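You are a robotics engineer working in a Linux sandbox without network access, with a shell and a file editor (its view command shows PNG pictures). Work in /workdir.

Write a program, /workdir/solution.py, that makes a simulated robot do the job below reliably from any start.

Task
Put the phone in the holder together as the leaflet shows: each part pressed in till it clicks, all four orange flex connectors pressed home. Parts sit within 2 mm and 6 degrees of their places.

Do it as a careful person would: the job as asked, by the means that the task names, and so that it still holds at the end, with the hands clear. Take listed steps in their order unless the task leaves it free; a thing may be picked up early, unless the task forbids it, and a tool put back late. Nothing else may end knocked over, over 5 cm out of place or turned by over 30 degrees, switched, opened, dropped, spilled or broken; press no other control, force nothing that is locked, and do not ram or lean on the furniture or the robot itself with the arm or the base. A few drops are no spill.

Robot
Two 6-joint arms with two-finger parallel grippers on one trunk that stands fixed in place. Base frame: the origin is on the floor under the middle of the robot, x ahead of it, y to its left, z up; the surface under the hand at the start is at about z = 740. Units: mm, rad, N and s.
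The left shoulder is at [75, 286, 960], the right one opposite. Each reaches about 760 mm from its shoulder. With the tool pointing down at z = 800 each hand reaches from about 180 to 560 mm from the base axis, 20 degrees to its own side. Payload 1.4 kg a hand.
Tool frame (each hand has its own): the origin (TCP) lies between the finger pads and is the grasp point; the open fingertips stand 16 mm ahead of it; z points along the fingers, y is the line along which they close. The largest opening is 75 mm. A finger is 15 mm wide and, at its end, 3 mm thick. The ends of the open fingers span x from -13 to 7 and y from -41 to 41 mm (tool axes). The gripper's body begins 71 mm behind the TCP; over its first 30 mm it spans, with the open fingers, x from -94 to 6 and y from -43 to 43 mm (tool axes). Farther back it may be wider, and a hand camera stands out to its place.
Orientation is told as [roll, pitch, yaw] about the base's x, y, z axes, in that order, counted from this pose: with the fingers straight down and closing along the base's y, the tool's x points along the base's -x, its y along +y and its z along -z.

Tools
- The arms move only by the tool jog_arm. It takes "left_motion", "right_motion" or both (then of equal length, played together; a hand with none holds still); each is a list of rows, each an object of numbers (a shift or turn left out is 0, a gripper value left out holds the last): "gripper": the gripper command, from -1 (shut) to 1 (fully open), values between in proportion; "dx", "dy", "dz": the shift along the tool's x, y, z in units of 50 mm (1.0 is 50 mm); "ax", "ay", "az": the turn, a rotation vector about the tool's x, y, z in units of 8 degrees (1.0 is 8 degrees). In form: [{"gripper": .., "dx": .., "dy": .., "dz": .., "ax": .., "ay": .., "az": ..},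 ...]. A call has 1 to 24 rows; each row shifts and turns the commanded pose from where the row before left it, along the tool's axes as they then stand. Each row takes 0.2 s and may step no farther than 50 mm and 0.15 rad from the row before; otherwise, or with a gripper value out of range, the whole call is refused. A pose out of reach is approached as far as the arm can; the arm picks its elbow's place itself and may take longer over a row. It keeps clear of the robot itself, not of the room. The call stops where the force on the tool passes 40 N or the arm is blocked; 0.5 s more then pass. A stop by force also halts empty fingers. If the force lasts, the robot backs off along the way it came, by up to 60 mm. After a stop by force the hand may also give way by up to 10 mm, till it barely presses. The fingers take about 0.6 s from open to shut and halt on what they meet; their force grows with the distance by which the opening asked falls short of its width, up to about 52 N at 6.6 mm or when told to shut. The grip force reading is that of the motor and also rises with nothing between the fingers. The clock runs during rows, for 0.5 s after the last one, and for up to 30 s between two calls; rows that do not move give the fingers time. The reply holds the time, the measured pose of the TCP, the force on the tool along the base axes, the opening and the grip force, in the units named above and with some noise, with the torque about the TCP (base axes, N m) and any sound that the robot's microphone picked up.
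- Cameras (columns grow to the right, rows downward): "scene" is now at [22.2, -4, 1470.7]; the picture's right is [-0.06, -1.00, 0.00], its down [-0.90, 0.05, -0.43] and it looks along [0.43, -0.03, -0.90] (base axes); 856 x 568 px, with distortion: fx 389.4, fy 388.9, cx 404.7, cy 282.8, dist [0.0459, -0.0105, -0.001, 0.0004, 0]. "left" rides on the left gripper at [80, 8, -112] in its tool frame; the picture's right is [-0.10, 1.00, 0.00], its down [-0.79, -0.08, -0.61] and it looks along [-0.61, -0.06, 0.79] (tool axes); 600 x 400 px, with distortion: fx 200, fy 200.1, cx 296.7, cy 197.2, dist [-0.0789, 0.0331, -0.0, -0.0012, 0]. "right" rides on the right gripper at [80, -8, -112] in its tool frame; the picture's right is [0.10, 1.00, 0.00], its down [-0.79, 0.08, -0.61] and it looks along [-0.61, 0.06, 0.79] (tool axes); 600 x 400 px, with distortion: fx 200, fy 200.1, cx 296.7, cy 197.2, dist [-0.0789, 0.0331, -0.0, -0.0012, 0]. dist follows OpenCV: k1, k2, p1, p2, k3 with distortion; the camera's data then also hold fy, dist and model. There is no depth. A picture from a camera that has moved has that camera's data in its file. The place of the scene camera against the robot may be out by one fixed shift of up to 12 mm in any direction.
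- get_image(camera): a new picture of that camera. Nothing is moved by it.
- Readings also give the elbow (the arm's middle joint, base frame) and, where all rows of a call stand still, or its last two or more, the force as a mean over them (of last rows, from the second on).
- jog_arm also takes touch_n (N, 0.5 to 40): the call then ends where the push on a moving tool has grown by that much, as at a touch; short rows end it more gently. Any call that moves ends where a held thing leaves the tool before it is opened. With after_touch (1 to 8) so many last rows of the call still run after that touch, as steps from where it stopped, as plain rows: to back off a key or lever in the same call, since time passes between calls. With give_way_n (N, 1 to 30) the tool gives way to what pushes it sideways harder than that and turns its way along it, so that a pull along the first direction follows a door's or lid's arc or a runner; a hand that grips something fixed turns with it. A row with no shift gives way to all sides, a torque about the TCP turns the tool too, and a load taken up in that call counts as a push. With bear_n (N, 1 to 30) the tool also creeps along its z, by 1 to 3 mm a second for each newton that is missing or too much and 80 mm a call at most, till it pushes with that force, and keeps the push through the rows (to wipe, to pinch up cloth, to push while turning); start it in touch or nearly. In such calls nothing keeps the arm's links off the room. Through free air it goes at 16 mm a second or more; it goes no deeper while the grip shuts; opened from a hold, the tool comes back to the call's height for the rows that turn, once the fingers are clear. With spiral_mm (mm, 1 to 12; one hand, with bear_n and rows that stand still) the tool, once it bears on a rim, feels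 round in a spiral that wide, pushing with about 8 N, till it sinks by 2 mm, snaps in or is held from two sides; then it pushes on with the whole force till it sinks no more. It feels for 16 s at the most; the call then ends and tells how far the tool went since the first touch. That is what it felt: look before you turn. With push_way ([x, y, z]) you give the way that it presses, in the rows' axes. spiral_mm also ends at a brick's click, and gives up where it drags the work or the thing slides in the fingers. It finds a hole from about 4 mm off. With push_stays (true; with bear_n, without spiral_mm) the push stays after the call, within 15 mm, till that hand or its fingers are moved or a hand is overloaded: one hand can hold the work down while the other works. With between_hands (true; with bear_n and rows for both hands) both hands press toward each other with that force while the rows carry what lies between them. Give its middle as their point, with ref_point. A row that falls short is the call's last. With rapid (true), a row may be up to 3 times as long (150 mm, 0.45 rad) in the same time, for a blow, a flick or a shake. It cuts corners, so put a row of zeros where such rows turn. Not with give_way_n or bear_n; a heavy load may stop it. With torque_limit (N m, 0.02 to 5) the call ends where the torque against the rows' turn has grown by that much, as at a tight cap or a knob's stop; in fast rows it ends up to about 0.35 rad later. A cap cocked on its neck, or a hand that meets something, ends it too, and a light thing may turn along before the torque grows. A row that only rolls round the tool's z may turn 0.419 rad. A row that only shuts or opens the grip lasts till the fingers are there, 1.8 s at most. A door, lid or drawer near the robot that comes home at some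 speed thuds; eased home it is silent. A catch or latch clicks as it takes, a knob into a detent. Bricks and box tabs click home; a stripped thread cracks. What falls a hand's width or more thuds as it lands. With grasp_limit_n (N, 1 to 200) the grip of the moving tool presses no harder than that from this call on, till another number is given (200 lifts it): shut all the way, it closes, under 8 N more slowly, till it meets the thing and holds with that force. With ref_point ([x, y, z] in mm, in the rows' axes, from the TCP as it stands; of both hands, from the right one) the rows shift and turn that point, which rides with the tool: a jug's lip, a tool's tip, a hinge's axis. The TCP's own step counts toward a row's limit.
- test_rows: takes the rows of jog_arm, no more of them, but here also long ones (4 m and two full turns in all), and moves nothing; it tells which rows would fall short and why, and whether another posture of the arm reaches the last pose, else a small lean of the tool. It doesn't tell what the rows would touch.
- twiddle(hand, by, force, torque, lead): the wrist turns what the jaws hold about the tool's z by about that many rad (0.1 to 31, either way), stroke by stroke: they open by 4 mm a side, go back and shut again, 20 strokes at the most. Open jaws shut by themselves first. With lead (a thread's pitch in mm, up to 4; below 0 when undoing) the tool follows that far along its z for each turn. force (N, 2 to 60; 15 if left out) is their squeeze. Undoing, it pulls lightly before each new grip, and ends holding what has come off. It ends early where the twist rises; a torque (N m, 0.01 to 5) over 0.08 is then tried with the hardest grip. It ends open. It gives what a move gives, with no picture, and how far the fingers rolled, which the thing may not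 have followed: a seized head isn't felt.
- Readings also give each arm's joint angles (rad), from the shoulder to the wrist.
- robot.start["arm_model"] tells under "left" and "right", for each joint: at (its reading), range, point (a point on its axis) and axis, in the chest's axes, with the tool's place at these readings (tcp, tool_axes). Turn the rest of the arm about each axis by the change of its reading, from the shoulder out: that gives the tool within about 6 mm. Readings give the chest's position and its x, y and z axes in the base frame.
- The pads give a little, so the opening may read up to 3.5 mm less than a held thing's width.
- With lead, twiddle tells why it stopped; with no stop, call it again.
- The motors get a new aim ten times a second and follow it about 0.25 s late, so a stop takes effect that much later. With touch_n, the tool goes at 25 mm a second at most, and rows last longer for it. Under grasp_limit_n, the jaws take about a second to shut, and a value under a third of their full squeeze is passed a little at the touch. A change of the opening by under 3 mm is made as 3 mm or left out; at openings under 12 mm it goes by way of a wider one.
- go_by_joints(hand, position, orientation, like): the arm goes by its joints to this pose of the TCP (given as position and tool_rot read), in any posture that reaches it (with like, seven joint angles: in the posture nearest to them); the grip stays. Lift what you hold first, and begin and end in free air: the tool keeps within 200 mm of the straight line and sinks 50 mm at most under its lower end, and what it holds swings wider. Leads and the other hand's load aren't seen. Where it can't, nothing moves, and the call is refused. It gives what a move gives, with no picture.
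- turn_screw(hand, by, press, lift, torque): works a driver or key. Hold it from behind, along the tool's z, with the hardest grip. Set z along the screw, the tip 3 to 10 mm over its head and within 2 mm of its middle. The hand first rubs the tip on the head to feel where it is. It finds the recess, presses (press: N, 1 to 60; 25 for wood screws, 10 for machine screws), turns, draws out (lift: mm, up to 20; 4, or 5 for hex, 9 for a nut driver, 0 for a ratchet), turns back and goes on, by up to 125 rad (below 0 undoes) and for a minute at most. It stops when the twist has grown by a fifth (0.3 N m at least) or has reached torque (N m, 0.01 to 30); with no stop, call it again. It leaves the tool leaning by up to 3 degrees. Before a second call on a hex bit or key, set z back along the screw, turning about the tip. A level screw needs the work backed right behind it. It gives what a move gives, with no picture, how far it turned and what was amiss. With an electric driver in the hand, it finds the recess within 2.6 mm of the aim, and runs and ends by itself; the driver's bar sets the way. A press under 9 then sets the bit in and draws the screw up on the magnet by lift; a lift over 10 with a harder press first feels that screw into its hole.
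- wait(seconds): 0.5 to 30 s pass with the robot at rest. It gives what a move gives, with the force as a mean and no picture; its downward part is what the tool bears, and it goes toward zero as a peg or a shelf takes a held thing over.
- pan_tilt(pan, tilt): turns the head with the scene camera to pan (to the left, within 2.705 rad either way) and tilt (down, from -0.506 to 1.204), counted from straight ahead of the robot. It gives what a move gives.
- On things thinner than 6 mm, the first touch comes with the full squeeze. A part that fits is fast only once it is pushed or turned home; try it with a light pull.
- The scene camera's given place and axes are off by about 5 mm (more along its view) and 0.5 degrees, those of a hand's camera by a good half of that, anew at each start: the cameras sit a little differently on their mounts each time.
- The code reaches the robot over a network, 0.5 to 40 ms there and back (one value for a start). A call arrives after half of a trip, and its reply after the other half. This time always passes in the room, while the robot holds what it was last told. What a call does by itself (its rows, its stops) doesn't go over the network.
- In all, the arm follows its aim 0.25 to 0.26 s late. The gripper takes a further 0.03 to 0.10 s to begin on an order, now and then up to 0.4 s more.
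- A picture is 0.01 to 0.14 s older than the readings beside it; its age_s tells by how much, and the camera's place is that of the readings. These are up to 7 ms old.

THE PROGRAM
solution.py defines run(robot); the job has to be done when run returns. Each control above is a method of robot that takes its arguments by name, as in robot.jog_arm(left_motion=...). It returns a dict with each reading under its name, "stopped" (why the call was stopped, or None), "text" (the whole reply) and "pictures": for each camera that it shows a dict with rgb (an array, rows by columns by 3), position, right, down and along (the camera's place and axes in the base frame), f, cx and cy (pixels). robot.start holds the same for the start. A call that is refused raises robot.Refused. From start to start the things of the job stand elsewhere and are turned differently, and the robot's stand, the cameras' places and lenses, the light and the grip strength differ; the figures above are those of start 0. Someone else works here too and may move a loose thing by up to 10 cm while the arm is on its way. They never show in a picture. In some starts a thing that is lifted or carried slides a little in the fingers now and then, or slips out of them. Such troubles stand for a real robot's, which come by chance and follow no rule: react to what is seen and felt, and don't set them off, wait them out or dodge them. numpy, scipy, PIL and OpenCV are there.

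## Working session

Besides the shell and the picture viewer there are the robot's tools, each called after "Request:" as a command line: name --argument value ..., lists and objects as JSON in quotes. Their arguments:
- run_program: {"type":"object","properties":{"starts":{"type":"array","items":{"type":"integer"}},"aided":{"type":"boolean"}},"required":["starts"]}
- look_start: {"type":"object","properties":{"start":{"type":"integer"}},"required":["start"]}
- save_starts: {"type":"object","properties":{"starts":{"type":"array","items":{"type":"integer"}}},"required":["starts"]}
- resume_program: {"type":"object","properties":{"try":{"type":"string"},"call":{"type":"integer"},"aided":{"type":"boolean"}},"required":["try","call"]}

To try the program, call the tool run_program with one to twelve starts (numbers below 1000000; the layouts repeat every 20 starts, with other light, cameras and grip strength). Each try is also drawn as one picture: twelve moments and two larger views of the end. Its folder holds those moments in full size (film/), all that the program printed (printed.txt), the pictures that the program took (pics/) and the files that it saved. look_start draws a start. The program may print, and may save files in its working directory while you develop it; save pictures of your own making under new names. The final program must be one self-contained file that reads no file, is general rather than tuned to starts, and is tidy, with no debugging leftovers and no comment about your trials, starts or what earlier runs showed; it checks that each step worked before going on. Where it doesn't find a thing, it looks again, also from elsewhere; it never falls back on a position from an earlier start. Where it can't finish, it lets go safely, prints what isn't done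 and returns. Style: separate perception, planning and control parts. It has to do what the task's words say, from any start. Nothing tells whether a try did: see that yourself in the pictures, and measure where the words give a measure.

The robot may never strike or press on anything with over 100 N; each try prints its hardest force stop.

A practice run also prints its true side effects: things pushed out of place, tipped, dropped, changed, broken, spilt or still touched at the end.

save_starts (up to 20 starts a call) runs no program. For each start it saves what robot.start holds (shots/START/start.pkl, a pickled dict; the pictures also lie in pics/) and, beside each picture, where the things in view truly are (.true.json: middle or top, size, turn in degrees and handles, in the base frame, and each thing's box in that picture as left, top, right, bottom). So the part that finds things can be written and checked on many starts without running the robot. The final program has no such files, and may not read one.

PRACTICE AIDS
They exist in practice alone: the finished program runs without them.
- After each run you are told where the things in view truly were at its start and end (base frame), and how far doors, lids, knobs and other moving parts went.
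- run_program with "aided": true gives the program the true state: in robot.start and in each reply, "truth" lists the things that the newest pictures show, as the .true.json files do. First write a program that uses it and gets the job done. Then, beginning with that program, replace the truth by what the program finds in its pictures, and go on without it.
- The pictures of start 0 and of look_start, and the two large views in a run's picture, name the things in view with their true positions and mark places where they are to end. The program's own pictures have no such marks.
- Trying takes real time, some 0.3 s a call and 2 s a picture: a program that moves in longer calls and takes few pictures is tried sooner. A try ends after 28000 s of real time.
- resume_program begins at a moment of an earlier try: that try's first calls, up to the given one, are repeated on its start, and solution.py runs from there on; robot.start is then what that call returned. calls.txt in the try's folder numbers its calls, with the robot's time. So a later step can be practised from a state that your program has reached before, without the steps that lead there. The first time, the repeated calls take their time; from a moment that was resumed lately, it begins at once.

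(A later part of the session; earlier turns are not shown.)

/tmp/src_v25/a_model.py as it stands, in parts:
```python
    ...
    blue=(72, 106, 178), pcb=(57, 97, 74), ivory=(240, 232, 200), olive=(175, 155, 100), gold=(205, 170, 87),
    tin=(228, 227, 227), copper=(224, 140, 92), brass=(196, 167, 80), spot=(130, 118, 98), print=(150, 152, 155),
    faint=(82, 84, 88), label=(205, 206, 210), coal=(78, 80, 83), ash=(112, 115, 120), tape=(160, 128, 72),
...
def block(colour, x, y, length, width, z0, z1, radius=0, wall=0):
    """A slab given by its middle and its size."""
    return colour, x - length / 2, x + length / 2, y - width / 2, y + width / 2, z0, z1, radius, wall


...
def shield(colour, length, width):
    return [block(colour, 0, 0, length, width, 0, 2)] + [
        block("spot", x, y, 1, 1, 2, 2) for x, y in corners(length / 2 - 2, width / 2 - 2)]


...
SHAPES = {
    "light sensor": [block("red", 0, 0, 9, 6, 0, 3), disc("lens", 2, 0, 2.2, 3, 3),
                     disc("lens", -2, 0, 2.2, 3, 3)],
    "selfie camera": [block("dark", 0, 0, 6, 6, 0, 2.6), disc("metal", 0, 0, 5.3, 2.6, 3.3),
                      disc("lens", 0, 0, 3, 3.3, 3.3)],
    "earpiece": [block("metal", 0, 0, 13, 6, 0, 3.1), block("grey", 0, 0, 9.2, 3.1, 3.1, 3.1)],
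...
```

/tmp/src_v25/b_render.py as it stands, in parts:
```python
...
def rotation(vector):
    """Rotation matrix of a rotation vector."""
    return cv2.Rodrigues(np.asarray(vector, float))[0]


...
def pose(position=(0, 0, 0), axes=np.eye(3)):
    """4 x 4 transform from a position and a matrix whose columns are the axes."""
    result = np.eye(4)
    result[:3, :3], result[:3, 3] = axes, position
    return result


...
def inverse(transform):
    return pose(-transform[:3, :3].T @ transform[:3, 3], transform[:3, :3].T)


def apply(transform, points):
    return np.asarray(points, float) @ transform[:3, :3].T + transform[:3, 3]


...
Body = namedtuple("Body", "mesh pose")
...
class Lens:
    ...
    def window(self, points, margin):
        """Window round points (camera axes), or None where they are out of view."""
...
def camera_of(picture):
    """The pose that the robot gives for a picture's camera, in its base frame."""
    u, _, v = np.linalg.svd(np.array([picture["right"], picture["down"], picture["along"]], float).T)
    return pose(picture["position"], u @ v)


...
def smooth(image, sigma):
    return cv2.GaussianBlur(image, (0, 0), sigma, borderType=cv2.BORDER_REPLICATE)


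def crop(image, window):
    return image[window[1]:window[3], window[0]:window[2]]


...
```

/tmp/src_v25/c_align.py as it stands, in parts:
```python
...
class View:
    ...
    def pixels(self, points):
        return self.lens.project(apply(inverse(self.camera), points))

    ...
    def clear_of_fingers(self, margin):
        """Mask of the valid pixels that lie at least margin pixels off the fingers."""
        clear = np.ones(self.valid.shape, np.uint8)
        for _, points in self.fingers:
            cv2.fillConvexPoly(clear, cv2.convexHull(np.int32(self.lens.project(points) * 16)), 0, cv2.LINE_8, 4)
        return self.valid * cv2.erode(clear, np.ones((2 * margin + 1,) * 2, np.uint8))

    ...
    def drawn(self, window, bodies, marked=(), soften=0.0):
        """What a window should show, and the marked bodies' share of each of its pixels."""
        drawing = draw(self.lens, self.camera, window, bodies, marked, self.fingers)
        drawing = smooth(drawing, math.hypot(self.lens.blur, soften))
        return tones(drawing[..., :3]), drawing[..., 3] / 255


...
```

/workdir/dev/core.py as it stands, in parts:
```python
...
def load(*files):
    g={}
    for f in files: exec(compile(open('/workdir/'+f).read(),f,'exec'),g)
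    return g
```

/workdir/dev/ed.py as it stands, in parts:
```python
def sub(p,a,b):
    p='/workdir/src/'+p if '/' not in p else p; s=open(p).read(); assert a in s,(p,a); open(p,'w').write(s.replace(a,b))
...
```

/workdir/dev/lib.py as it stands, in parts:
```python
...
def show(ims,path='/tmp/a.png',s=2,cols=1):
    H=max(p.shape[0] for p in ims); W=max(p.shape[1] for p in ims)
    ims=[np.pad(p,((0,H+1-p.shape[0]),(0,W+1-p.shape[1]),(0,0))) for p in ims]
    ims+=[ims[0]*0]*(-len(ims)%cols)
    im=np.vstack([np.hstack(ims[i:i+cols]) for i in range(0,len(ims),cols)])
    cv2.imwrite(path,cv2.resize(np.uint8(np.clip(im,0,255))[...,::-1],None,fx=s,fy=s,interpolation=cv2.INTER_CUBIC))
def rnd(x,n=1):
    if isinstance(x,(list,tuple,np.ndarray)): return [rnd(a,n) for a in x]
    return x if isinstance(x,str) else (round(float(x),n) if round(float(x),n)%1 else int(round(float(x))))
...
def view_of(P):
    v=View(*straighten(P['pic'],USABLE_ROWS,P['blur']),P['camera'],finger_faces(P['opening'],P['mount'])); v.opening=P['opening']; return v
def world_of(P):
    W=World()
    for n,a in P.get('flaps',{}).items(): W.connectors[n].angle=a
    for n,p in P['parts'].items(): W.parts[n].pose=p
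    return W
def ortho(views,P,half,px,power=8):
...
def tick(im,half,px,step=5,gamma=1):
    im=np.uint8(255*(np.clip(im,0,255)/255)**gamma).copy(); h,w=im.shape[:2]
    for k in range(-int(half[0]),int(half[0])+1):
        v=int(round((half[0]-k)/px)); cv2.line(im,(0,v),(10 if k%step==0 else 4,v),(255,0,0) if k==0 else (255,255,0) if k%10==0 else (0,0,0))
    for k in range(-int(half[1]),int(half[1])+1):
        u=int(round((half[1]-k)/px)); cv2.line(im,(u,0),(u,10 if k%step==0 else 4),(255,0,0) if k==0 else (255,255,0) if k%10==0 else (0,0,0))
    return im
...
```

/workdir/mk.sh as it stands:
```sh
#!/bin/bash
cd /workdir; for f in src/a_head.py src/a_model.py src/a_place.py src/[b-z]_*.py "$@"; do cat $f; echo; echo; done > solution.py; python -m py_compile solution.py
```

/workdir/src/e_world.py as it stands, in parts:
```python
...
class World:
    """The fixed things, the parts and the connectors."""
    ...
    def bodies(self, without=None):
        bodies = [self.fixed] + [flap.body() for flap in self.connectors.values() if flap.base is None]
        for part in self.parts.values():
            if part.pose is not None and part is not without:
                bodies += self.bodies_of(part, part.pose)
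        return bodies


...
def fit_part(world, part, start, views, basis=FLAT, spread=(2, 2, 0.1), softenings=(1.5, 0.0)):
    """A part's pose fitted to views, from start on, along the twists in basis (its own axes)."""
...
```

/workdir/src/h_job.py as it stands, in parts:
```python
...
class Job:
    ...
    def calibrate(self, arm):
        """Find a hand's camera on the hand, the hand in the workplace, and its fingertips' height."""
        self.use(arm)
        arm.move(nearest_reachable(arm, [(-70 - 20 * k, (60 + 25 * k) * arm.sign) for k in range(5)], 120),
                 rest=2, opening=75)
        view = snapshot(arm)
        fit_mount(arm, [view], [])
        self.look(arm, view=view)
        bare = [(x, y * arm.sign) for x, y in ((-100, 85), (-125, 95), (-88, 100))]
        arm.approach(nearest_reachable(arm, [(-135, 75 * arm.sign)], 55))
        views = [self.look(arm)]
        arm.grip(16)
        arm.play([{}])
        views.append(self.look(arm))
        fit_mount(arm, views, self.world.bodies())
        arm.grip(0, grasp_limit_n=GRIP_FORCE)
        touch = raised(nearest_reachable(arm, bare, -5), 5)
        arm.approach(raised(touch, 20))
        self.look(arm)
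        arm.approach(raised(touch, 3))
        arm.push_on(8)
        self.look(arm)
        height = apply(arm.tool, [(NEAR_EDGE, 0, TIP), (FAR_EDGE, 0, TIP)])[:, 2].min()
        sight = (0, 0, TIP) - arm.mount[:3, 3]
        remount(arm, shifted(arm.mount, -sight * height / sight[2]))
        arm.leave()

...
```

View /tmp/a.png

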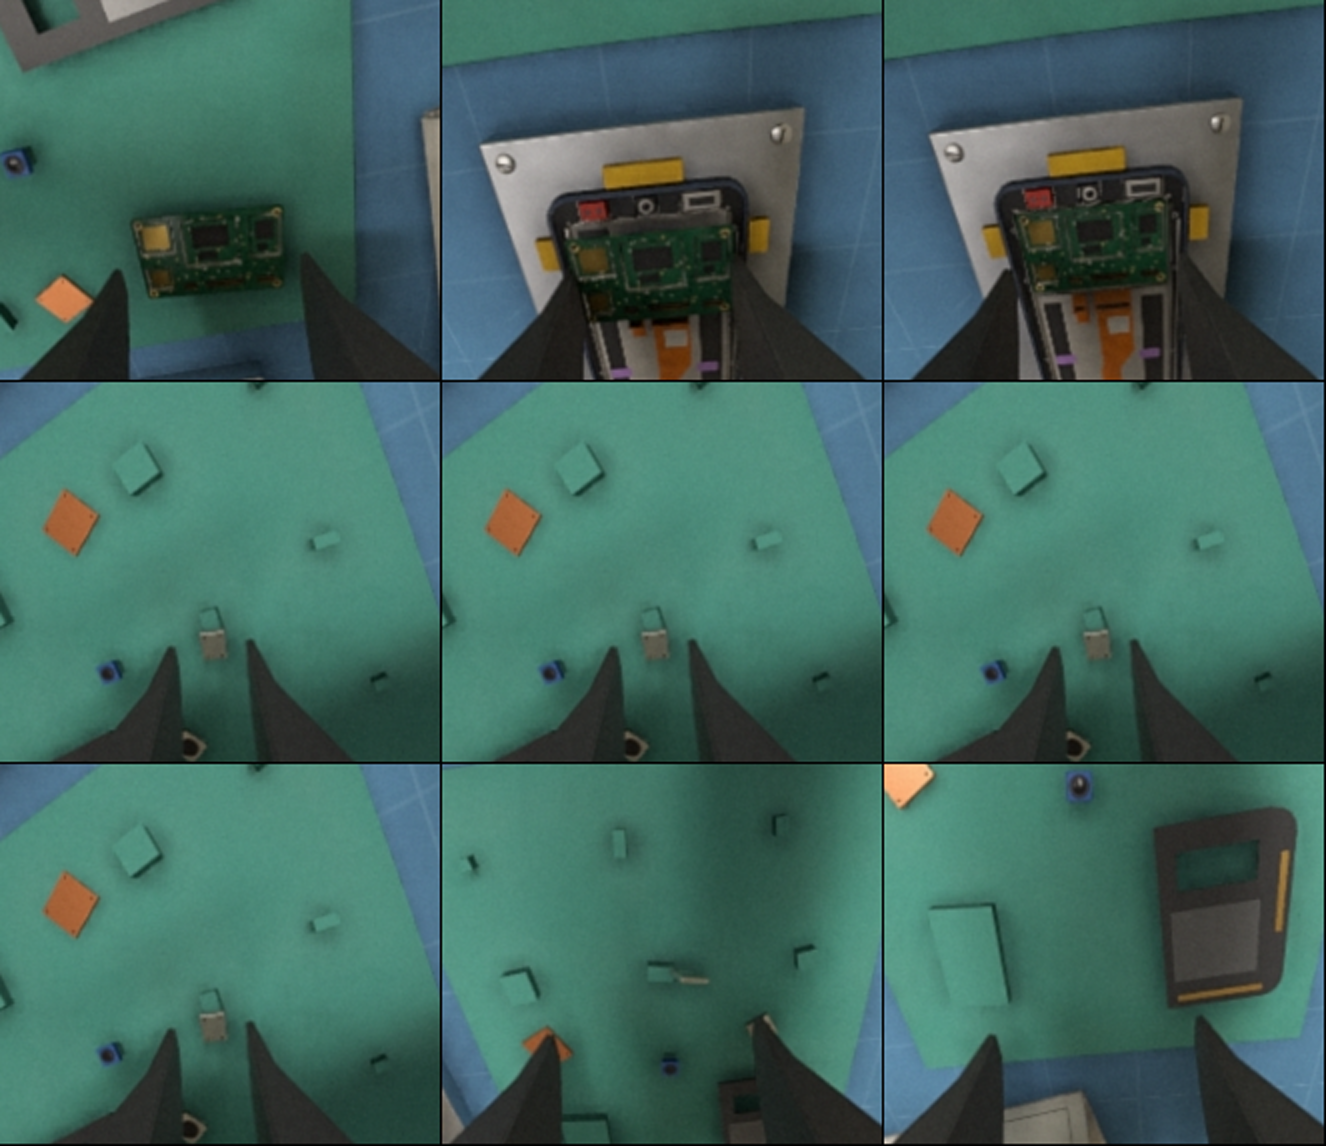

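```bash
cd /workdir/dev; cat > rp.py <<'E'
"""replay of an unaided run's picture: find the camera by tracking from the given place"""
from lib import *
from PIL import Image
def pic_of(run,k):
    f=glob.glob(f'/workdir/runs/{run}/pics/{k:03d}_*.png')[0]; j=json.load(open(f[:-3]+'json')); j['rgb']=np.array(Image.open(f).convert('RGB')); return j
if __name__=='__main__':
    ims=[]
    for k,(u,v) in ((159,(296,168)),(170,None or (0,0)),(172,(0,0)),(176,(0,0)),(179,(312,146)),(181,(0,0))):
        p=pic_of('042_start502',k)
        if u==0:
            C=camera_of(p); q=apply(inverse(C),(315,237,750)); u,v=(q[:2]/q[2]*p['f']+(p['cx'],p['cy'])).astype(int)
        print(k,u,v,np.round(p['position'])); v=max(v,35); ims.append(p['rgb'][v-35:v+35,u-35:u+35])
    show(ims,s=6,cols=3)
E
python rp.py
```

```text
159 296 168 [274. 217. 908.]
170 312 121 [260. 233. 912.]
172 286 160 [224. 256. 911.]
176 343 159 [224. 207. 912.]
179 312 146 [238. 226. 912.]
181 320 59 [298. 227. 911.]
```

View /tmp/a.png

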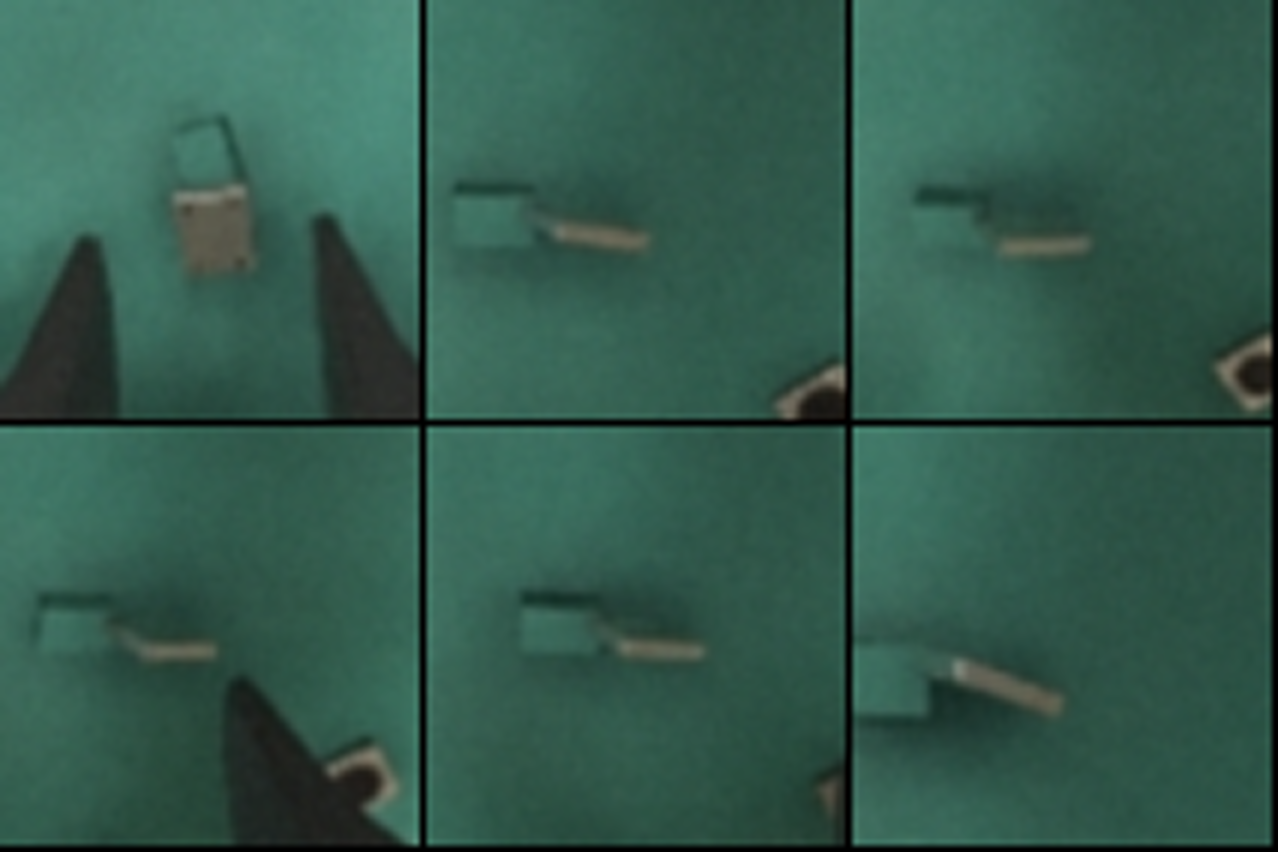

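```bash
cd /workdir/dev; sed -n 75,97p ../src/b_render.py; cat > ud1.py <<'E'
from lib import *
from multiprocessing import Pool
def flipT(p): return pose((0,0,p.size[2]),rotation((0,math.pi,0)))
def score(W,p,at,v):
    others=W.bodies(p); window=v.window(apply(at,p.box),5)
    if not window: return None
    seen=v.seen(window); out=[]
    up,cover=v.drawn(window,others,[Body(p.mesh,at)]); dn,_=v.drawn(window,others,[Body(p.mesh,at@flipT(p))])
    use=crop(v.clear_of_fingers(2),window)*(cover>0.8)
    if use.sum()<10: return None
    w=use[...,None]; tot=smooth(use,2.5)[...,None]+1e-4
    hp=lambda a:a-smooth(a*w,2.5)/tot
    d=hp(up-dn); r=hp(seen-dn)
    e=(w*d*d).sum(); a=(w*d*r).sum()/(e+1e-6); res=(w*(r-a*d)**2).sum()/(3*use.sum())
    return a,np.sqrt(res/(e+1e-6))
def job(f):
    r=f.split('/')[-2]; LOG,PICS=pickle.load(open(f,'rb')); out=[]
    for k,P in enumerate(PICS):
        n=P['tag'][1]
        if P['tag'][0] not in('hover','put') or n not in P['truth'] or P['parts'].get(n) is None or 'shield' not in n: continue
        if P['opening']<5: continue
        W=world_of(P); p=W.parts[n]; v=view_of(P)
        at=fit_part(W,p,p.pose,[v])
        s=score(W,p,at,v)
        if s: out.append((r,k,n,P['tag'][0],P['truth'][n]['tilt'],*s,P['blur'],np.linalg.norm(v.camera[:3,3]-at[:3,3])))
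    return out
if __name__=='__main__':
    fs=sorted(glob.glob('/workdir/runs/041*/log.pkl')+glob.glob('/workdir/runs/035*/log.pkl'))
    with Pool(8) as pool: R=sum(pool.map(job,fs),[])
    for n in('tin shield','copper shield','brass shield'):
        for tag in('hover','put'):
            for fl in(0,1):
                a=[x for x in R if x[2]==n and x[3]==tag and (x[4]>90)==fl]
                if a: print(n,tag,fl,np.sort([x[5] for x in a]).round(2).tolist(),np.median([x[6] for x in a]).round(2))
E
nproc; time python ud1.py
```

```text
PIXEL_TRUST = 0.3       # neighbouring pixels do not tell independent things
TONE_MIX = np.float32(120 * (np.eye(3) - 0.5 / 3))


class Mesh:
    """Coloured quadrilaterals, built from slabs.

    A slab is (colour, x0, x1, y0, y1, z0, z1[, corner radius[, wall]]), or
    (colour, corners, z0, z1) for any convex outline.  A wall makes it a fence.
    """

    def __init__(self, slabs, shine=1.0):
        quads, colours = [], []
        for colour, *size in slabs:
            top = np.array(PALETTE[colour], float) * (shine if colour in SHINY else 1)
            for quad, is_side in self._faces(size):
                quads.append(quad)
                colours.append(top * SIDE_SHADE.get(colour, 0.36) if is_side else top)
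        self.quads = np.array(quads, float)
        self.colours = np.array(colours)
        diagonals = self.quads[:, 2:] - self.quads[:, :2]
        self.normals = np.cross(diagonals[:, 0], diagonals[:, 1])
        self.levels = self.quads[:, :, 2].mean(1)
2
tin shield hover 0 [0.3799999952316284, 0.6000000238418579, 0.8299999833106995, 0.9100000262260437, 0.9599999785423279, 0.9599999785423279, 0.9599999785423279, 1.0099999904632568, 1.0499999523162842, 1.0700000524520874, 1.0800000429153442, 1.090000033378601, 1.1100000143051147, 1.1399999856948853, 1.1399999856948853, 1.159999966621399, 1.1799999475479126, 1.1799999475479126, 1.190000057220459, 1.2000000476837158, 1.2300000190734863, 1.25, 1.25, 1.5099999904632568, 1.590000033378601] 0.08
tin shield put 0 [0.2199999988079071, 0.30000001192092896, 0.44999998807907104, 0.5400000214576721, 0.5400000214576721, 0.6299999952316284, 0.6399999856948853, 0.6700000166893005, 0.6899999976158142, 0.75, 0.7900000214576721, 0.8700000047683716, 0.8799999952316284, 0.8799999952316284, 0.8899999856948853, 0.9399999976158142, 1.0199999809265137, 1.0199999809265137, 1.1100000143051147, 1.1200000047683716, 1.1200000047683716, 1.149999976158142, 1.1699999570846558, 1.4500000476837158, 1.649999976158142] 0.09
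copper shield hover 0 [-0.38999998569488525, -0.30000001192092896, -0.28999999165534973, -0.25999999046325684, -0.18000000715255737, -0.15000000596046448, -0.10999999940395355, -0.07999999821186066, -0.05000000074505806, -0.03999999910593033, 0.0, 0.05999999865889549, 0.07000000029802322, 0.07999999821186066, 0.20999999344348907, 0.2199999988079071, 0.23999999463558197, 0.25, 0.36000001430511475, 0.38999998569488525, 0.41999998688697815, 0.44999998807907104, 0.4699999988079071, 0.47999998927116394, 0.49000000953674316, 0.5299999713897705, 0.5600000023841858, 0.6299999952316284, 1.309999942779541] 0.13
copper shield hover 1 [0.10000000149011612, 0.17000000178813934, 0.23000000417232513, 0.3100000023841858, 0.3700000047683716, 0.4099999964237213] 0.09
copper shield put 0 [-0.3400000035762787, -0.18000000715255737, -0.1599999964237213, -0.14000000059604645, -0.09000000357627869, -0.09000000357627869, -0.009999999776482582, 0.0, 0.0, 0.019999999552965164, 0.10000000149011612, 0.10999999940395355, 0.12999999523162842, 0.12999999523162842, 0.12999999523162842, 0.12999999523162842, 0.14000000059604645, 0.17000000178813934, 0.1899999976158142, 0.2800000011920929, 0.3799999952316284, 0.46000000834465027, 0.46000000834465027, 0.5, 0.5400000214576721] 0.11
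copper shield put 1 [0.03999999910593033, 0.05999999865889549, 0.07000000029802322, 0.07999999821186066, 0.07999999821186066, 0.09000000357627869, 0.10999999940395355, 0.11999999731779099, 0.11999999731779099, 0.11999999731779099, 0.11999999731779099, 0.12999999523162842, 0.15000000596046448, 0.17000000178813934, 0.17000000178813934, 0.18000000715255737, 0.1899999976158142, 0.1899999976158142, 0.20000000298023224, 0.2199999988079071, 0.25999999046325684, 0.25999999046325684] 0.09
brass shield hover 0 [-0.5600000023841858, -0.5199999809265137, -0.5099999904632568, -0.36000001430511475, -0.30000001192092896, -0.25999999046325684, -0.25999999046325684, -0.23999999463558197, -0.20999999344348907, -0.1899999976158142, -0.07999999821186066, -0.019999999552965164, -0.009999999776482582, 0.009999999776482582, 0.1599999964237213, 0.30000001192092896, 0.30000001192092896, 0.3199999928474426, 0.36000001430511475, 0.3799999952316284, 0.4000000059604645, 0.4099999964237213, 0.4300000071525574, 0.4699999988079071, 0.5600000023841858, 0.9700000286102295] 0.16
brass shield put 0 [-0.7599999904632568, -0.5899999737739563, -0.5199999809265137, -0.4300000071525574, -0.4099999964237213, -0.4099999964237213, -0.30000001192092896, -0.28999999165534973, -0.2800000011920929, -0.20999999344348907, -0.1899999976158142, -0.10999999940395355, -0.07999999821186066, -0.05999999865889549, -0.05999999865889549, 0.03999999910593033, 0.10999999940395355, 0.11999999731779099, 0.12999999523162842, 0.15000000596046448, 0.15000000596046448, 0.23000000417232513, 0.25, 0.30000001192092896, 0.3199999928474426, 0.5699999928474426, 0.5899999737739563] 0.16
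real	0m14.970s
user	0m23.860s
sys	0m1.834s
```

```bash
cd /workdir/dev; cat > ud2.py <<'E'
from lib import *
from multiprocessing import Pool
def job(f):
    r=f.split('/')[-2]; LOG,PICS=pickle.load(open(f,'rb')); out=[]
    for k,P in enumerate(PICS):
        n=P['tag'][1]
        if P['tag'][0] not in('hover',) or n not in P['truth'] or P['parts'].get(n) is None or 'shield' not in n or P['opening']<5: continue
        W=world_of(P); p=W.parts[n]; v=view_of(P)
        at=fit_part(W,p,p.pose,[v]); t=P['truth'][n]['tilt']
        if 3<t<170: continue
        im=ortho([v],at@pose((0,0,2)),(13,13),0.1)
        out.append((n,t>90,im/np.median(im[100:160,100:160])))
    return out
if __name__=='__main__':
    fs=sorted(glob.glob('/workdir/runs/041*/log.pkl')+glob.glob('/workdir/runs/035*/log.pkl'))
    with Pool(2) as pool: R=sum(pool.map(job,fs),[])
    ims=[]
    for n,fl in(('tin shield',0),('copper shield',0),('brass shield',0),('copper shield',1)):
        a=np.mean([x[2] for x in R if x[0]==n and x[1]==fl],0); a=(a+a[::-1,::-1])/2; ims.append(tick(a*150,(13,13),0.1))
        g=a.mean(2)/a[110:150,110:150].mean(); L,Wd=World().parts[n].size[:2]
        i0,j0=int(130-L*5+8),int(130-Wd*5+8); sub=g[i0:i0+25,j0:j0+25]; i,j=np.unravel_index(sub.argmin(),sub.shape); print(n,fl,(i+8)/10,(j+8)/10,sub.min(),a[i0+i,j0+j]/a[110:150,110:150].mean((0,1)))
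    show(ims,s=1.3,cols=4)
E
python ud2.py
```

```text
tin shield 0 1.9 2.0 0.8412850993346725 [0.83208471 0.85116184 0.8410736 ]
copper shield 0 2.0 2.0 0.8772271363009133 [0.88239984 0.87715709 0.86108561]
brass shield 0 2.0 2.0 0.8787733746007773 [0.86884803 0.88646195 0.89091081]
copper shield 1 0.8 0.8 0.9180087795008885 [0.82537082 0.94890812 1.14295304]
```

View /tmp/a.png

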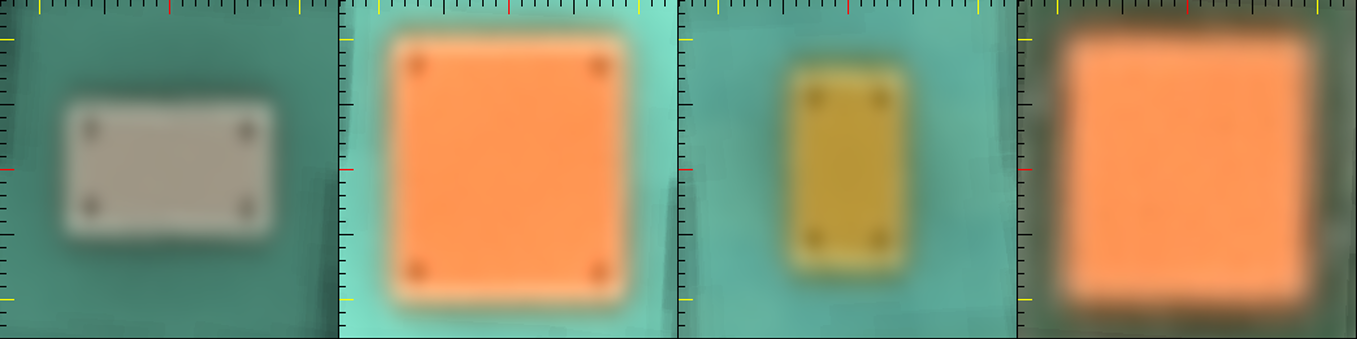

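```bash
cd /workdir/dev; python - <<'E'
from ed import *
sub('a_model.py','block("spot", x, y, 1, 1, 2, 2)','block("dark", x, y, 1, 1, 2, 2)')
sub('a_model.py',' spot=(130, 118, 98),','')
E
cat > ud1.py <<'E'
from lib import *
from multiprocessing import Pool
def flipT(p): return pose((0,0,p.size[2]),rotation((0,math.pi,0)))
def score(W,p,at,v):
    others=W.bodies(p); window=v.window(apply(at,p.box),5)
    if not window: return None
    seen=v.seen(window).mean(2)
    up,cover=v.drawn(window,others,[Body(p.mesh,at)]); dn,_=v.drawn(window,others,[Body(p.mesh,at@flipT(p))]); up=up.mean(2); dn=dn.mean(2)
    out=[]
    for thr in (0.8,0.95):
      use=crop(v.clear_of_fingers(2),window)*cover>thr
      if use.sum()<14: return None
      ys,xs=np.nonzero(use); gy,gx=np.gradient(cover); lap=cv2.Laplacian(cover,-1)
      for cols in ([xs,ys],[xs,ys,cover[use]],[xs,ys,cover[use],gx[use],gy[use],lap[use]]):
        A=np.c_[(up-dn)[use],np.ones(len(xs)),np.array(cols).T]
        out.append(np.linalg.lstsq(A,seen[use],rcond=None)[0][0])
    return out
def job(f):
    r=f.split('/')[-2]; LOG,PICS=pickle.load(open(f,'rb')); out=[]
    for k,P in enumerate(PICS):
        n=P['tag'][1]
        if P['tag'][0] not in('hover','put') or n not in P['truth'] or P['parts'].get(n) is None: continue
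        if P['opening']<5: continue
        W=world_of(P); p=W.parts[n]; v=view_of(P)
        at=fit_part(W,p,p.pose,[v]) if 'shield' in n else p.pose
        s=score(W,p,at,v)
        if s: out.append((r,k,n,P['tag'][0],P['truth'][n]['tilt'],s))
    return out
if __name__=='__main__':
    fs=sorted(glob.glob('/workdir/runs/041*/log.pkl')+glob.glob('/workdir/runs/035*/log.pkl'))
    with Pool(2) as pool: R=sum(pool.map(job,fs),[])
    for n in SHAPES:
        for tag in('hover','put') if 'shield' in n else ('hover',):
            for fl in(0,1):
                a=np.array([x[5] for x in R if x[2]==n and x[3]==tag and (x[4]>90)==fl])
                if len(a): print(n[:8].ljust(8),tag.ljust(5),fl,len(a),*[rnd(np.percentile(a[:,i],(0,10,50,100)).tolist(),2) for i in range(6)])
E
time python ud1.py
```

```text
light se hover 0 25 [0.59, 1.08, 1.22, 1.51] [0.8, 1.1, 1.37, 1.65] [1.22, 1.29, 1.65, 2.35] [0.71, 1.06, 1.29, 1.66] [0.84, 1.16, 1.43, 1.88] [1.17, 1.34, 1.65, 2.06]
selfie c hover 0 26 [-0.66, 0.76, 1.05, 1.58] [-0.28, 0.8, 1.07, 1.53] [-0.04, 0.83, 1.11, 1.44] [-0.49, 0.89, 1.1, 1.45] [-0.01, 0.88, 1.09, 1.53] [-0.18, 0.84, 1.14, 1.48]
earpiece hover 0 27 [-0.27, 0.49, 0.66, 0.98] [-0.23, 0.61, 0.81, 1.31] [-0.12, 0.61, 0.96, 1.53] [-0.32, 0.61, 0.73, 1.25] [-0.35, 0.62, 0.91, 1.61] [-0.21, 0.51, 0.93, 1.91]
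logic bo hover 0 24 [0.55, 0.63, 0.79, 1.06] [0.55, 0.62, 0.79, 1.06] [0.53, 0.59, 0.8, 1.05] [0.53, 0.59, 0.79, 1.06] [0.53, 0.59, 0.8, 1.06] [0.53, 0.56, 0.79, 1.05]
tin shie hover 0 25 [-0.01, 0.14, 0.43, 1.32] [-0.12, 0.08, 0.45, 1.03] [0.04, 0.3, 0.52, 1.04] [0.07, 0.3, 0.46, 1.55] [0.03, 0.22, 0.49, 1.54] [0.11, 0.37, 0.54, 1.84]
tin shie put   0 25 [-0.16, 0.01, 0.22, 0.66] [-0.43, 0.01, 0.31, 0.61] [-0.08, 0.24, 0.45, 0.74] [0.09, 0.15, 0.35, 0.87] [-0.01, 0.16, 0.36, 0.84] [0.18, 0.3, 0.48, 0.99]
copper s hover 0 29 [-1.82, -0.14, 0.39, 0.82] [-1.6, -0.18, 0.44, 0.84] [-1.22, 0.14, 0.63, 0.96] [-1.7, 0.06, 0.5, 0.88] [-1.33, 0.06, 0.53, 0.93] [-1.11, 0.22, 0.7, 1.03]
copper s hover 1 6 [-0.61, -0.54, -0.32, -0.1] [-1.38, -1.14, -0.54, -0.32] [-0.45, -0.4, -0.03, 0.15] [-0.39, -0.34, -0.16, 0.03] [-0.59, -0.52, -0.26, -0.01] [-0.41, -0.34, 0.07, 0.31]
copper s put   0 25 [-1.64, -0.04, 0.24, 1.32] [-1.58, -0.17, 0.24, 0.96] [-0.93, 0.15, 0.46, 0.97] [-2.06, 0.11, 0.31, 1.4] [-1.61, 0, 0.38, 1.3] [-1.03, 0.24, 0.62, 1]
copper s put   1 22 [-1.07, -0.88, -0.29, 0.02] [-1.25, -0.97, -0.43, -0.09] [-0.6, -0.52, -0.12, 0.17] [-1.02, -0.74, -0.21, 0.23] [-1.01, -0.69, -0.17, 0.22] [-0.41, -0.2, -0.03, 0.32]
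wide-ang hover 0 23 [0.3, 0.37, 0.49, 0.76] [0.31, 0.42, 0.52, 0.99] [0.22, 0.38, 0.55, 0.9] [0.21, 0.23, 0.42, 0.75] [0.26, 0.35, 0.52, 0.82] [0.13, 0.29, 0.44, 0.66]
main cam hover 0 24 [-0.01, 0.71, 0.8, 0.92] [-0.02, 0.74, 0.87, 1.01] [-0.02, 0.79, 0.92, 1.08] [-0.01, 0.71, 0.83, 0.97] [-0.03, 0.76, 0.89, 1.06] [-0.03, 0.76, 0.93, 1.07]
port boa hover 0 28 [0.68, 0.72, 0.98, 1.17] [0.68, 0.72, 0.98, 1.19] [0.73, 0.78, 1.01, 1.24] [0.7, 0.74, 1, 1.21] [0.71, 0.76, 1.01, 1.22] [0.72, 0.78, 1.03, 1.25]
brass sh hover 0 26 [-0.7, -0.25, 0.35, 0.96] [-0.58, -0.4, 0.35, 0.87] [-0.38, -0.01, 0.59, 0.99] [-0.3, -0.04, 0.38, 0.85] [-0.42, -0.07, 0.42, 0.87] [-0.37, 0.02, 0.62, 1.06]
brass sh put   0 27 [-0.57, -0.36, 0.23, 0.63] [-0.78, -0.21, 0.24, 0.69] [-0.27, 0.11, 0.57, 1.38] [-0.36, -0.1, 0.39, 0.69] [-0.49, -0.19, 0.46, 0.69] [-0.38, 0.23, 0.57, 1.37]
vibratio hover 0 27 [-0.08, 0.33, 0.5, 1.05] [-0.06, 0.41, 0.63, 1.19] [-0.13, 0.48, 0.71, 1.25] [-0.09, 0.34, 0.51, 1] [-0.12, 0.43, 0.61, 1.23] [-0.03, 0.42, 0.7, 1.4]
earphone hover 0 22 [-0.51, -0.36, 0.47, 1.89] [-0.55, 0.14, 0.72, 2.48] [-0.25, 0.24, 0.75, 2.78] [-0.35, -0.02, 0.74, 2.32] [-0.29, 0.04, 0.79, 2.62] [-0.19, 0.01, 0.88, 2.79]
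loudspea hover 0 27 [0.52, 0.64, 0.78, 0.91] [0.55, 0.68, 0.82, 1.02] [0.56, 0.67, 0.78, 1] [0.56, 0.71, 0.82, 0.98] [0.57, 0.68, 0.79, 0.99] [0.55, 0.68, 0.78, 0.96]
pouch ba hover 0 29 [0.7, 0.76, 0.82, 0.99] [0.7, 0.76, 0.82, 0.99] [0.69, 0.75, 0.82, 0.99] [0.7, 0.76, 0.82, 0.99] [0.7, 0.76, 0.82, 0.99] [0.69, 0.75, 0.82, 0.98]
speaker  hover 0 23 [0.94, 1.03, 1.09, 1.22] [0.93, 1.02, 1.07, 1.16] [0.91, 1, 1.06, 1.22] [0.92, 1.02, 1.09, 1.21] [0.91, 1, 1.07, 1.2] [0.92, 0.99, 1.06, 1.23]
camera c hover 0 27 [0.2, 0.54, 0.69, 0.8] [0.21, 0.52, 0.66, 0.78] [0.18, 0.52, 0.64, 0.76] [0.22, 0.52, 0.66, 0.77] [0.21, 0.52, 0.64, 0.76] [0.19, 0.51, 0.63, 0.75]
real	0m29.371s
user	0m54.519s
sys	0m0.359s
```

```bash
cd /workdir/dev; python - <<'E'
s=open('ud1.py').read()
i=s.index('def score'); j=s.index('def job')
s=s[:i]+'''def score(W,p,at,v):
    others=W.bodies(p); window=v.window(apply(at,p.box),5)
    if not window: return None
    seen=v.seen(window).mean(2)
    up,cover=v.drawn(window,others,[Body(p.mesh,at)]); dn,_=v.drawn(window,others,[Body(p.mesh,at@flipT(p))]); up=up.mean(2); dn=dn.mean(2)
    out=[]
    for inset in (0.3,0.7,1.1):
        xs,ys=(np.linspace(-1,1,int(s*2.5))*(s/2-inset) for s in p.size[:2])
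        px=np.float32(v.pixels(apply(at,np.dstack(np.meshgrid(xs,ys,[p.flank],indexing='ij'))))-window[:2])
        s,d,ok=(cv2.remap(a,px,None,cv2.INTER_LINEAR) for a in (seen,up-dn,crop(v.clear_of_fingers(2),window)))
        if ok.min()<0.9: return None
        d=d-d.mean(0); d=d-d.mean(1)[:,None]
        out.append((s*d).sum()/(d*d).sum())
    return out+[v.lens.blur,np.linalg.norm(v.camera[:3,3]-at[:3,3])]
'''+s[j:].replace('range(6)','range(5)')
open('ud1.py','w').write(s)
E
time python ud1.py
```

```text
light se hover 0 25 [0.85, 1.23, 1.53, 1.78] [0.98, 1.26, 1.63, 2.01] [1.14, 1.28, 1.74, 2.19] [0.5, 0.6, 0.8, 1.2] [157.03, 159.57, 163.21, 172.11]
selfie c hover 0 28 [-0.04, 0.71, 0.94, 1.34] [-0.03, 0.76, 0.98, 1.43] [0, 0.78, 1.05, 1.5] [0.5, 0.6, 0.8, 1.2] [157.24, 158.92, 162.18, 169.88]
earpiece hover 0 26 [-0.24, 0.2, 0.76, 1.24] [-0.27, 0.18, 0.78, 1.35] [-0.32, 0.21, 0.78, 1.52] [0.5, 0.6, 0.75, 1.2] [152.55, 154.63, 160.97, 168.24]
logic bo hover 0 23 [0.47, 0.83, 0.94, 1.21] [0.48, 0.84, 0.96, 1.23] [0.47, 0.84, 0.97, 1.25] [0.5, 0.6, 0.8, 1.2] [153.72, 157.15, 161.65, 170.88]
tin shie hover 0 25 [0.39, 0.46, 0.61, 0.95] [0.31, 0.46, 0.59, 1.04] [0.28, 0.46, 0.59, 1.11] [0.5, 0.6, 0.8, 1.2] [153.45, 157.92, 160.92, 170.19]
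tin shie put   0 25 [0.34, 0.38, 0.53, 0.8] [0.26, 0.39, 0.55, 0.83] [0.27, 0.39, 0.54, 0.85] [0.5, 0.6, 0.8, 1.2] [154.31, 157.27, 161.14, 170.54]
copper s hover 0 29 [-0.66, 0.25, 0.63, 1.05] [-0.58, 0.26, 0.63, 0.97] [-0.5, 0.27, 0.59, 0.96] [0.5, 0.58, 0.8, 1.2] [153.3, 157.21, 160.88, 170.24]
copper s hover 1 6 [-0.1, -0.09, 0.01, 0.39] [-0.09, -0.07, 0.03, 0.38] [-0.11, -0.08, 0.06, 0.34] [1.1, 1.1, 1.1, 1.1] [151.39, 155.66, 162.41, 164.1]
copper s put   0 25 [0.22, 0.35, 0.52, 0.75] [0.2, 0.35, 0.53, 0.76] [0.2, 0.34, 0.56, 0.76] [0.5, 0.54, 0.8, 1.2] [154.11, 156.1, 161.66, 172.2]
copper s put   1 22 [-0.38, -0.21, 0.01, 0.62] [-0.37, -0.19, 0.01, 0.62] [-0.31, -0.16, 0.01, 0.56] [1.1, 1.1, 1.1, 1.1] [150.03, 159.45, 160.77, 164.33]
wide-ang hover 0 23 [0.44, 0.56, 0.71, 1.07] [0.42, 0.5, 0.83, 1.19] [0.22, 0.4, 1.13, 1.54] [0.5, 0.6, 0.8, 1.2] [157.31, 159.68, 163.18, 171.46]
main cam hover 0 24 [0, 0.92, 0.98, 1.13] [0, 0.97, 1.04, 1.19] [-0.01, 0.95, 1.15, 1.28] [0.5, 0.6, 0.8, 1.2] [157.22, 159.95, 163.02, 172.79]
port boa hover 0 25 [0.84, 0.91, 1.07, 1.37] [0.86, 0.92, 1.07, 1.38] [0.87, 0.93, 1.09, 1.39] [0.6, 0.64, 0.8, 1.1] [152.87, 155.36, 160.99, 167.5]
brass sh hover 0 26 [-0.03, 0.36, 0.64, 1.1] [0, 0.4, 0.67, 1.09] [0.01, 0.46, 0.66, 1.09] [0.6, 0.65, 0.8, 1.1] [155.75, 156.48, 161.03, 168.56]
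brass sh put   0 27 [0.19, 0.51, 0.75, 1.46] [0.05, 0.47, 0.7, 1.43] [0.07, 0.47, 0.67, 1.46] [0.6, 0.66, 0.8, 1.1] [94.39, 156.35, 160.65, 168.42]
vibratio hover 0 27 [0.04, 0.63, 0.82, 1.58] [0.1, 0.63, 0.9, 1.74] [0.09, 0.57, 0.95, 1.89] [0.6, 0.6, 0.8, 1.1] [148.19, 155.95, 159.97, 168.32]
earphone hover 0 23 [-0.36, 0.18, 1.14, 2.5] [-0.34, 0.24, 1.14, 2.71] [-0.29, -0.1, 1.12, 2.71] [0.6, 0.6, 0.7, 1.1] [153.32, 156.79, 160.3, 167.93]
loudspea hover 0 27 [0.4, 0.63, 0.79, 0.9] [0.37, 0.61, 0.78, 0.89] [0.33, 0.59, 0.78, 0.89] [0.6, 0.6, 0.7, 1.1] [149.14, 156.44, 160.54, 169.43]
pouch ba hover 0 29 [0.67, 0.74, 0.88, 1.03] [0.68, 0.74, 0.89, 1.03] [0.68, 0.74, 0.89, 1.03] [0.6, 0.6, 0.8, 1.1] [150.52, 157.41, 163.18, 168.86]
speaker  hover 0 23 [0.88, 0.91, 0.97, 1.34] [0.87, 0.89, 0.96, 1.33] [0.86, 0.88, 0.95, 1.32] [0.6, 0.6, 0.7, 1.1] [143.63, 153.49, 158.55, 167.38]
camera c hover 0 27 [0.16, 0.16, 0.23, 0.45] [0.15, 0.16, 0.22, 0.45] [0.14, 0.15, 0.21, 0.44] [0.5, 0.6, 0.8, 1.2] [152.57, 155.17, 158.71, 170.78]
real	0m20.904s
user	0m38.605s
sys	0m0.340s
```

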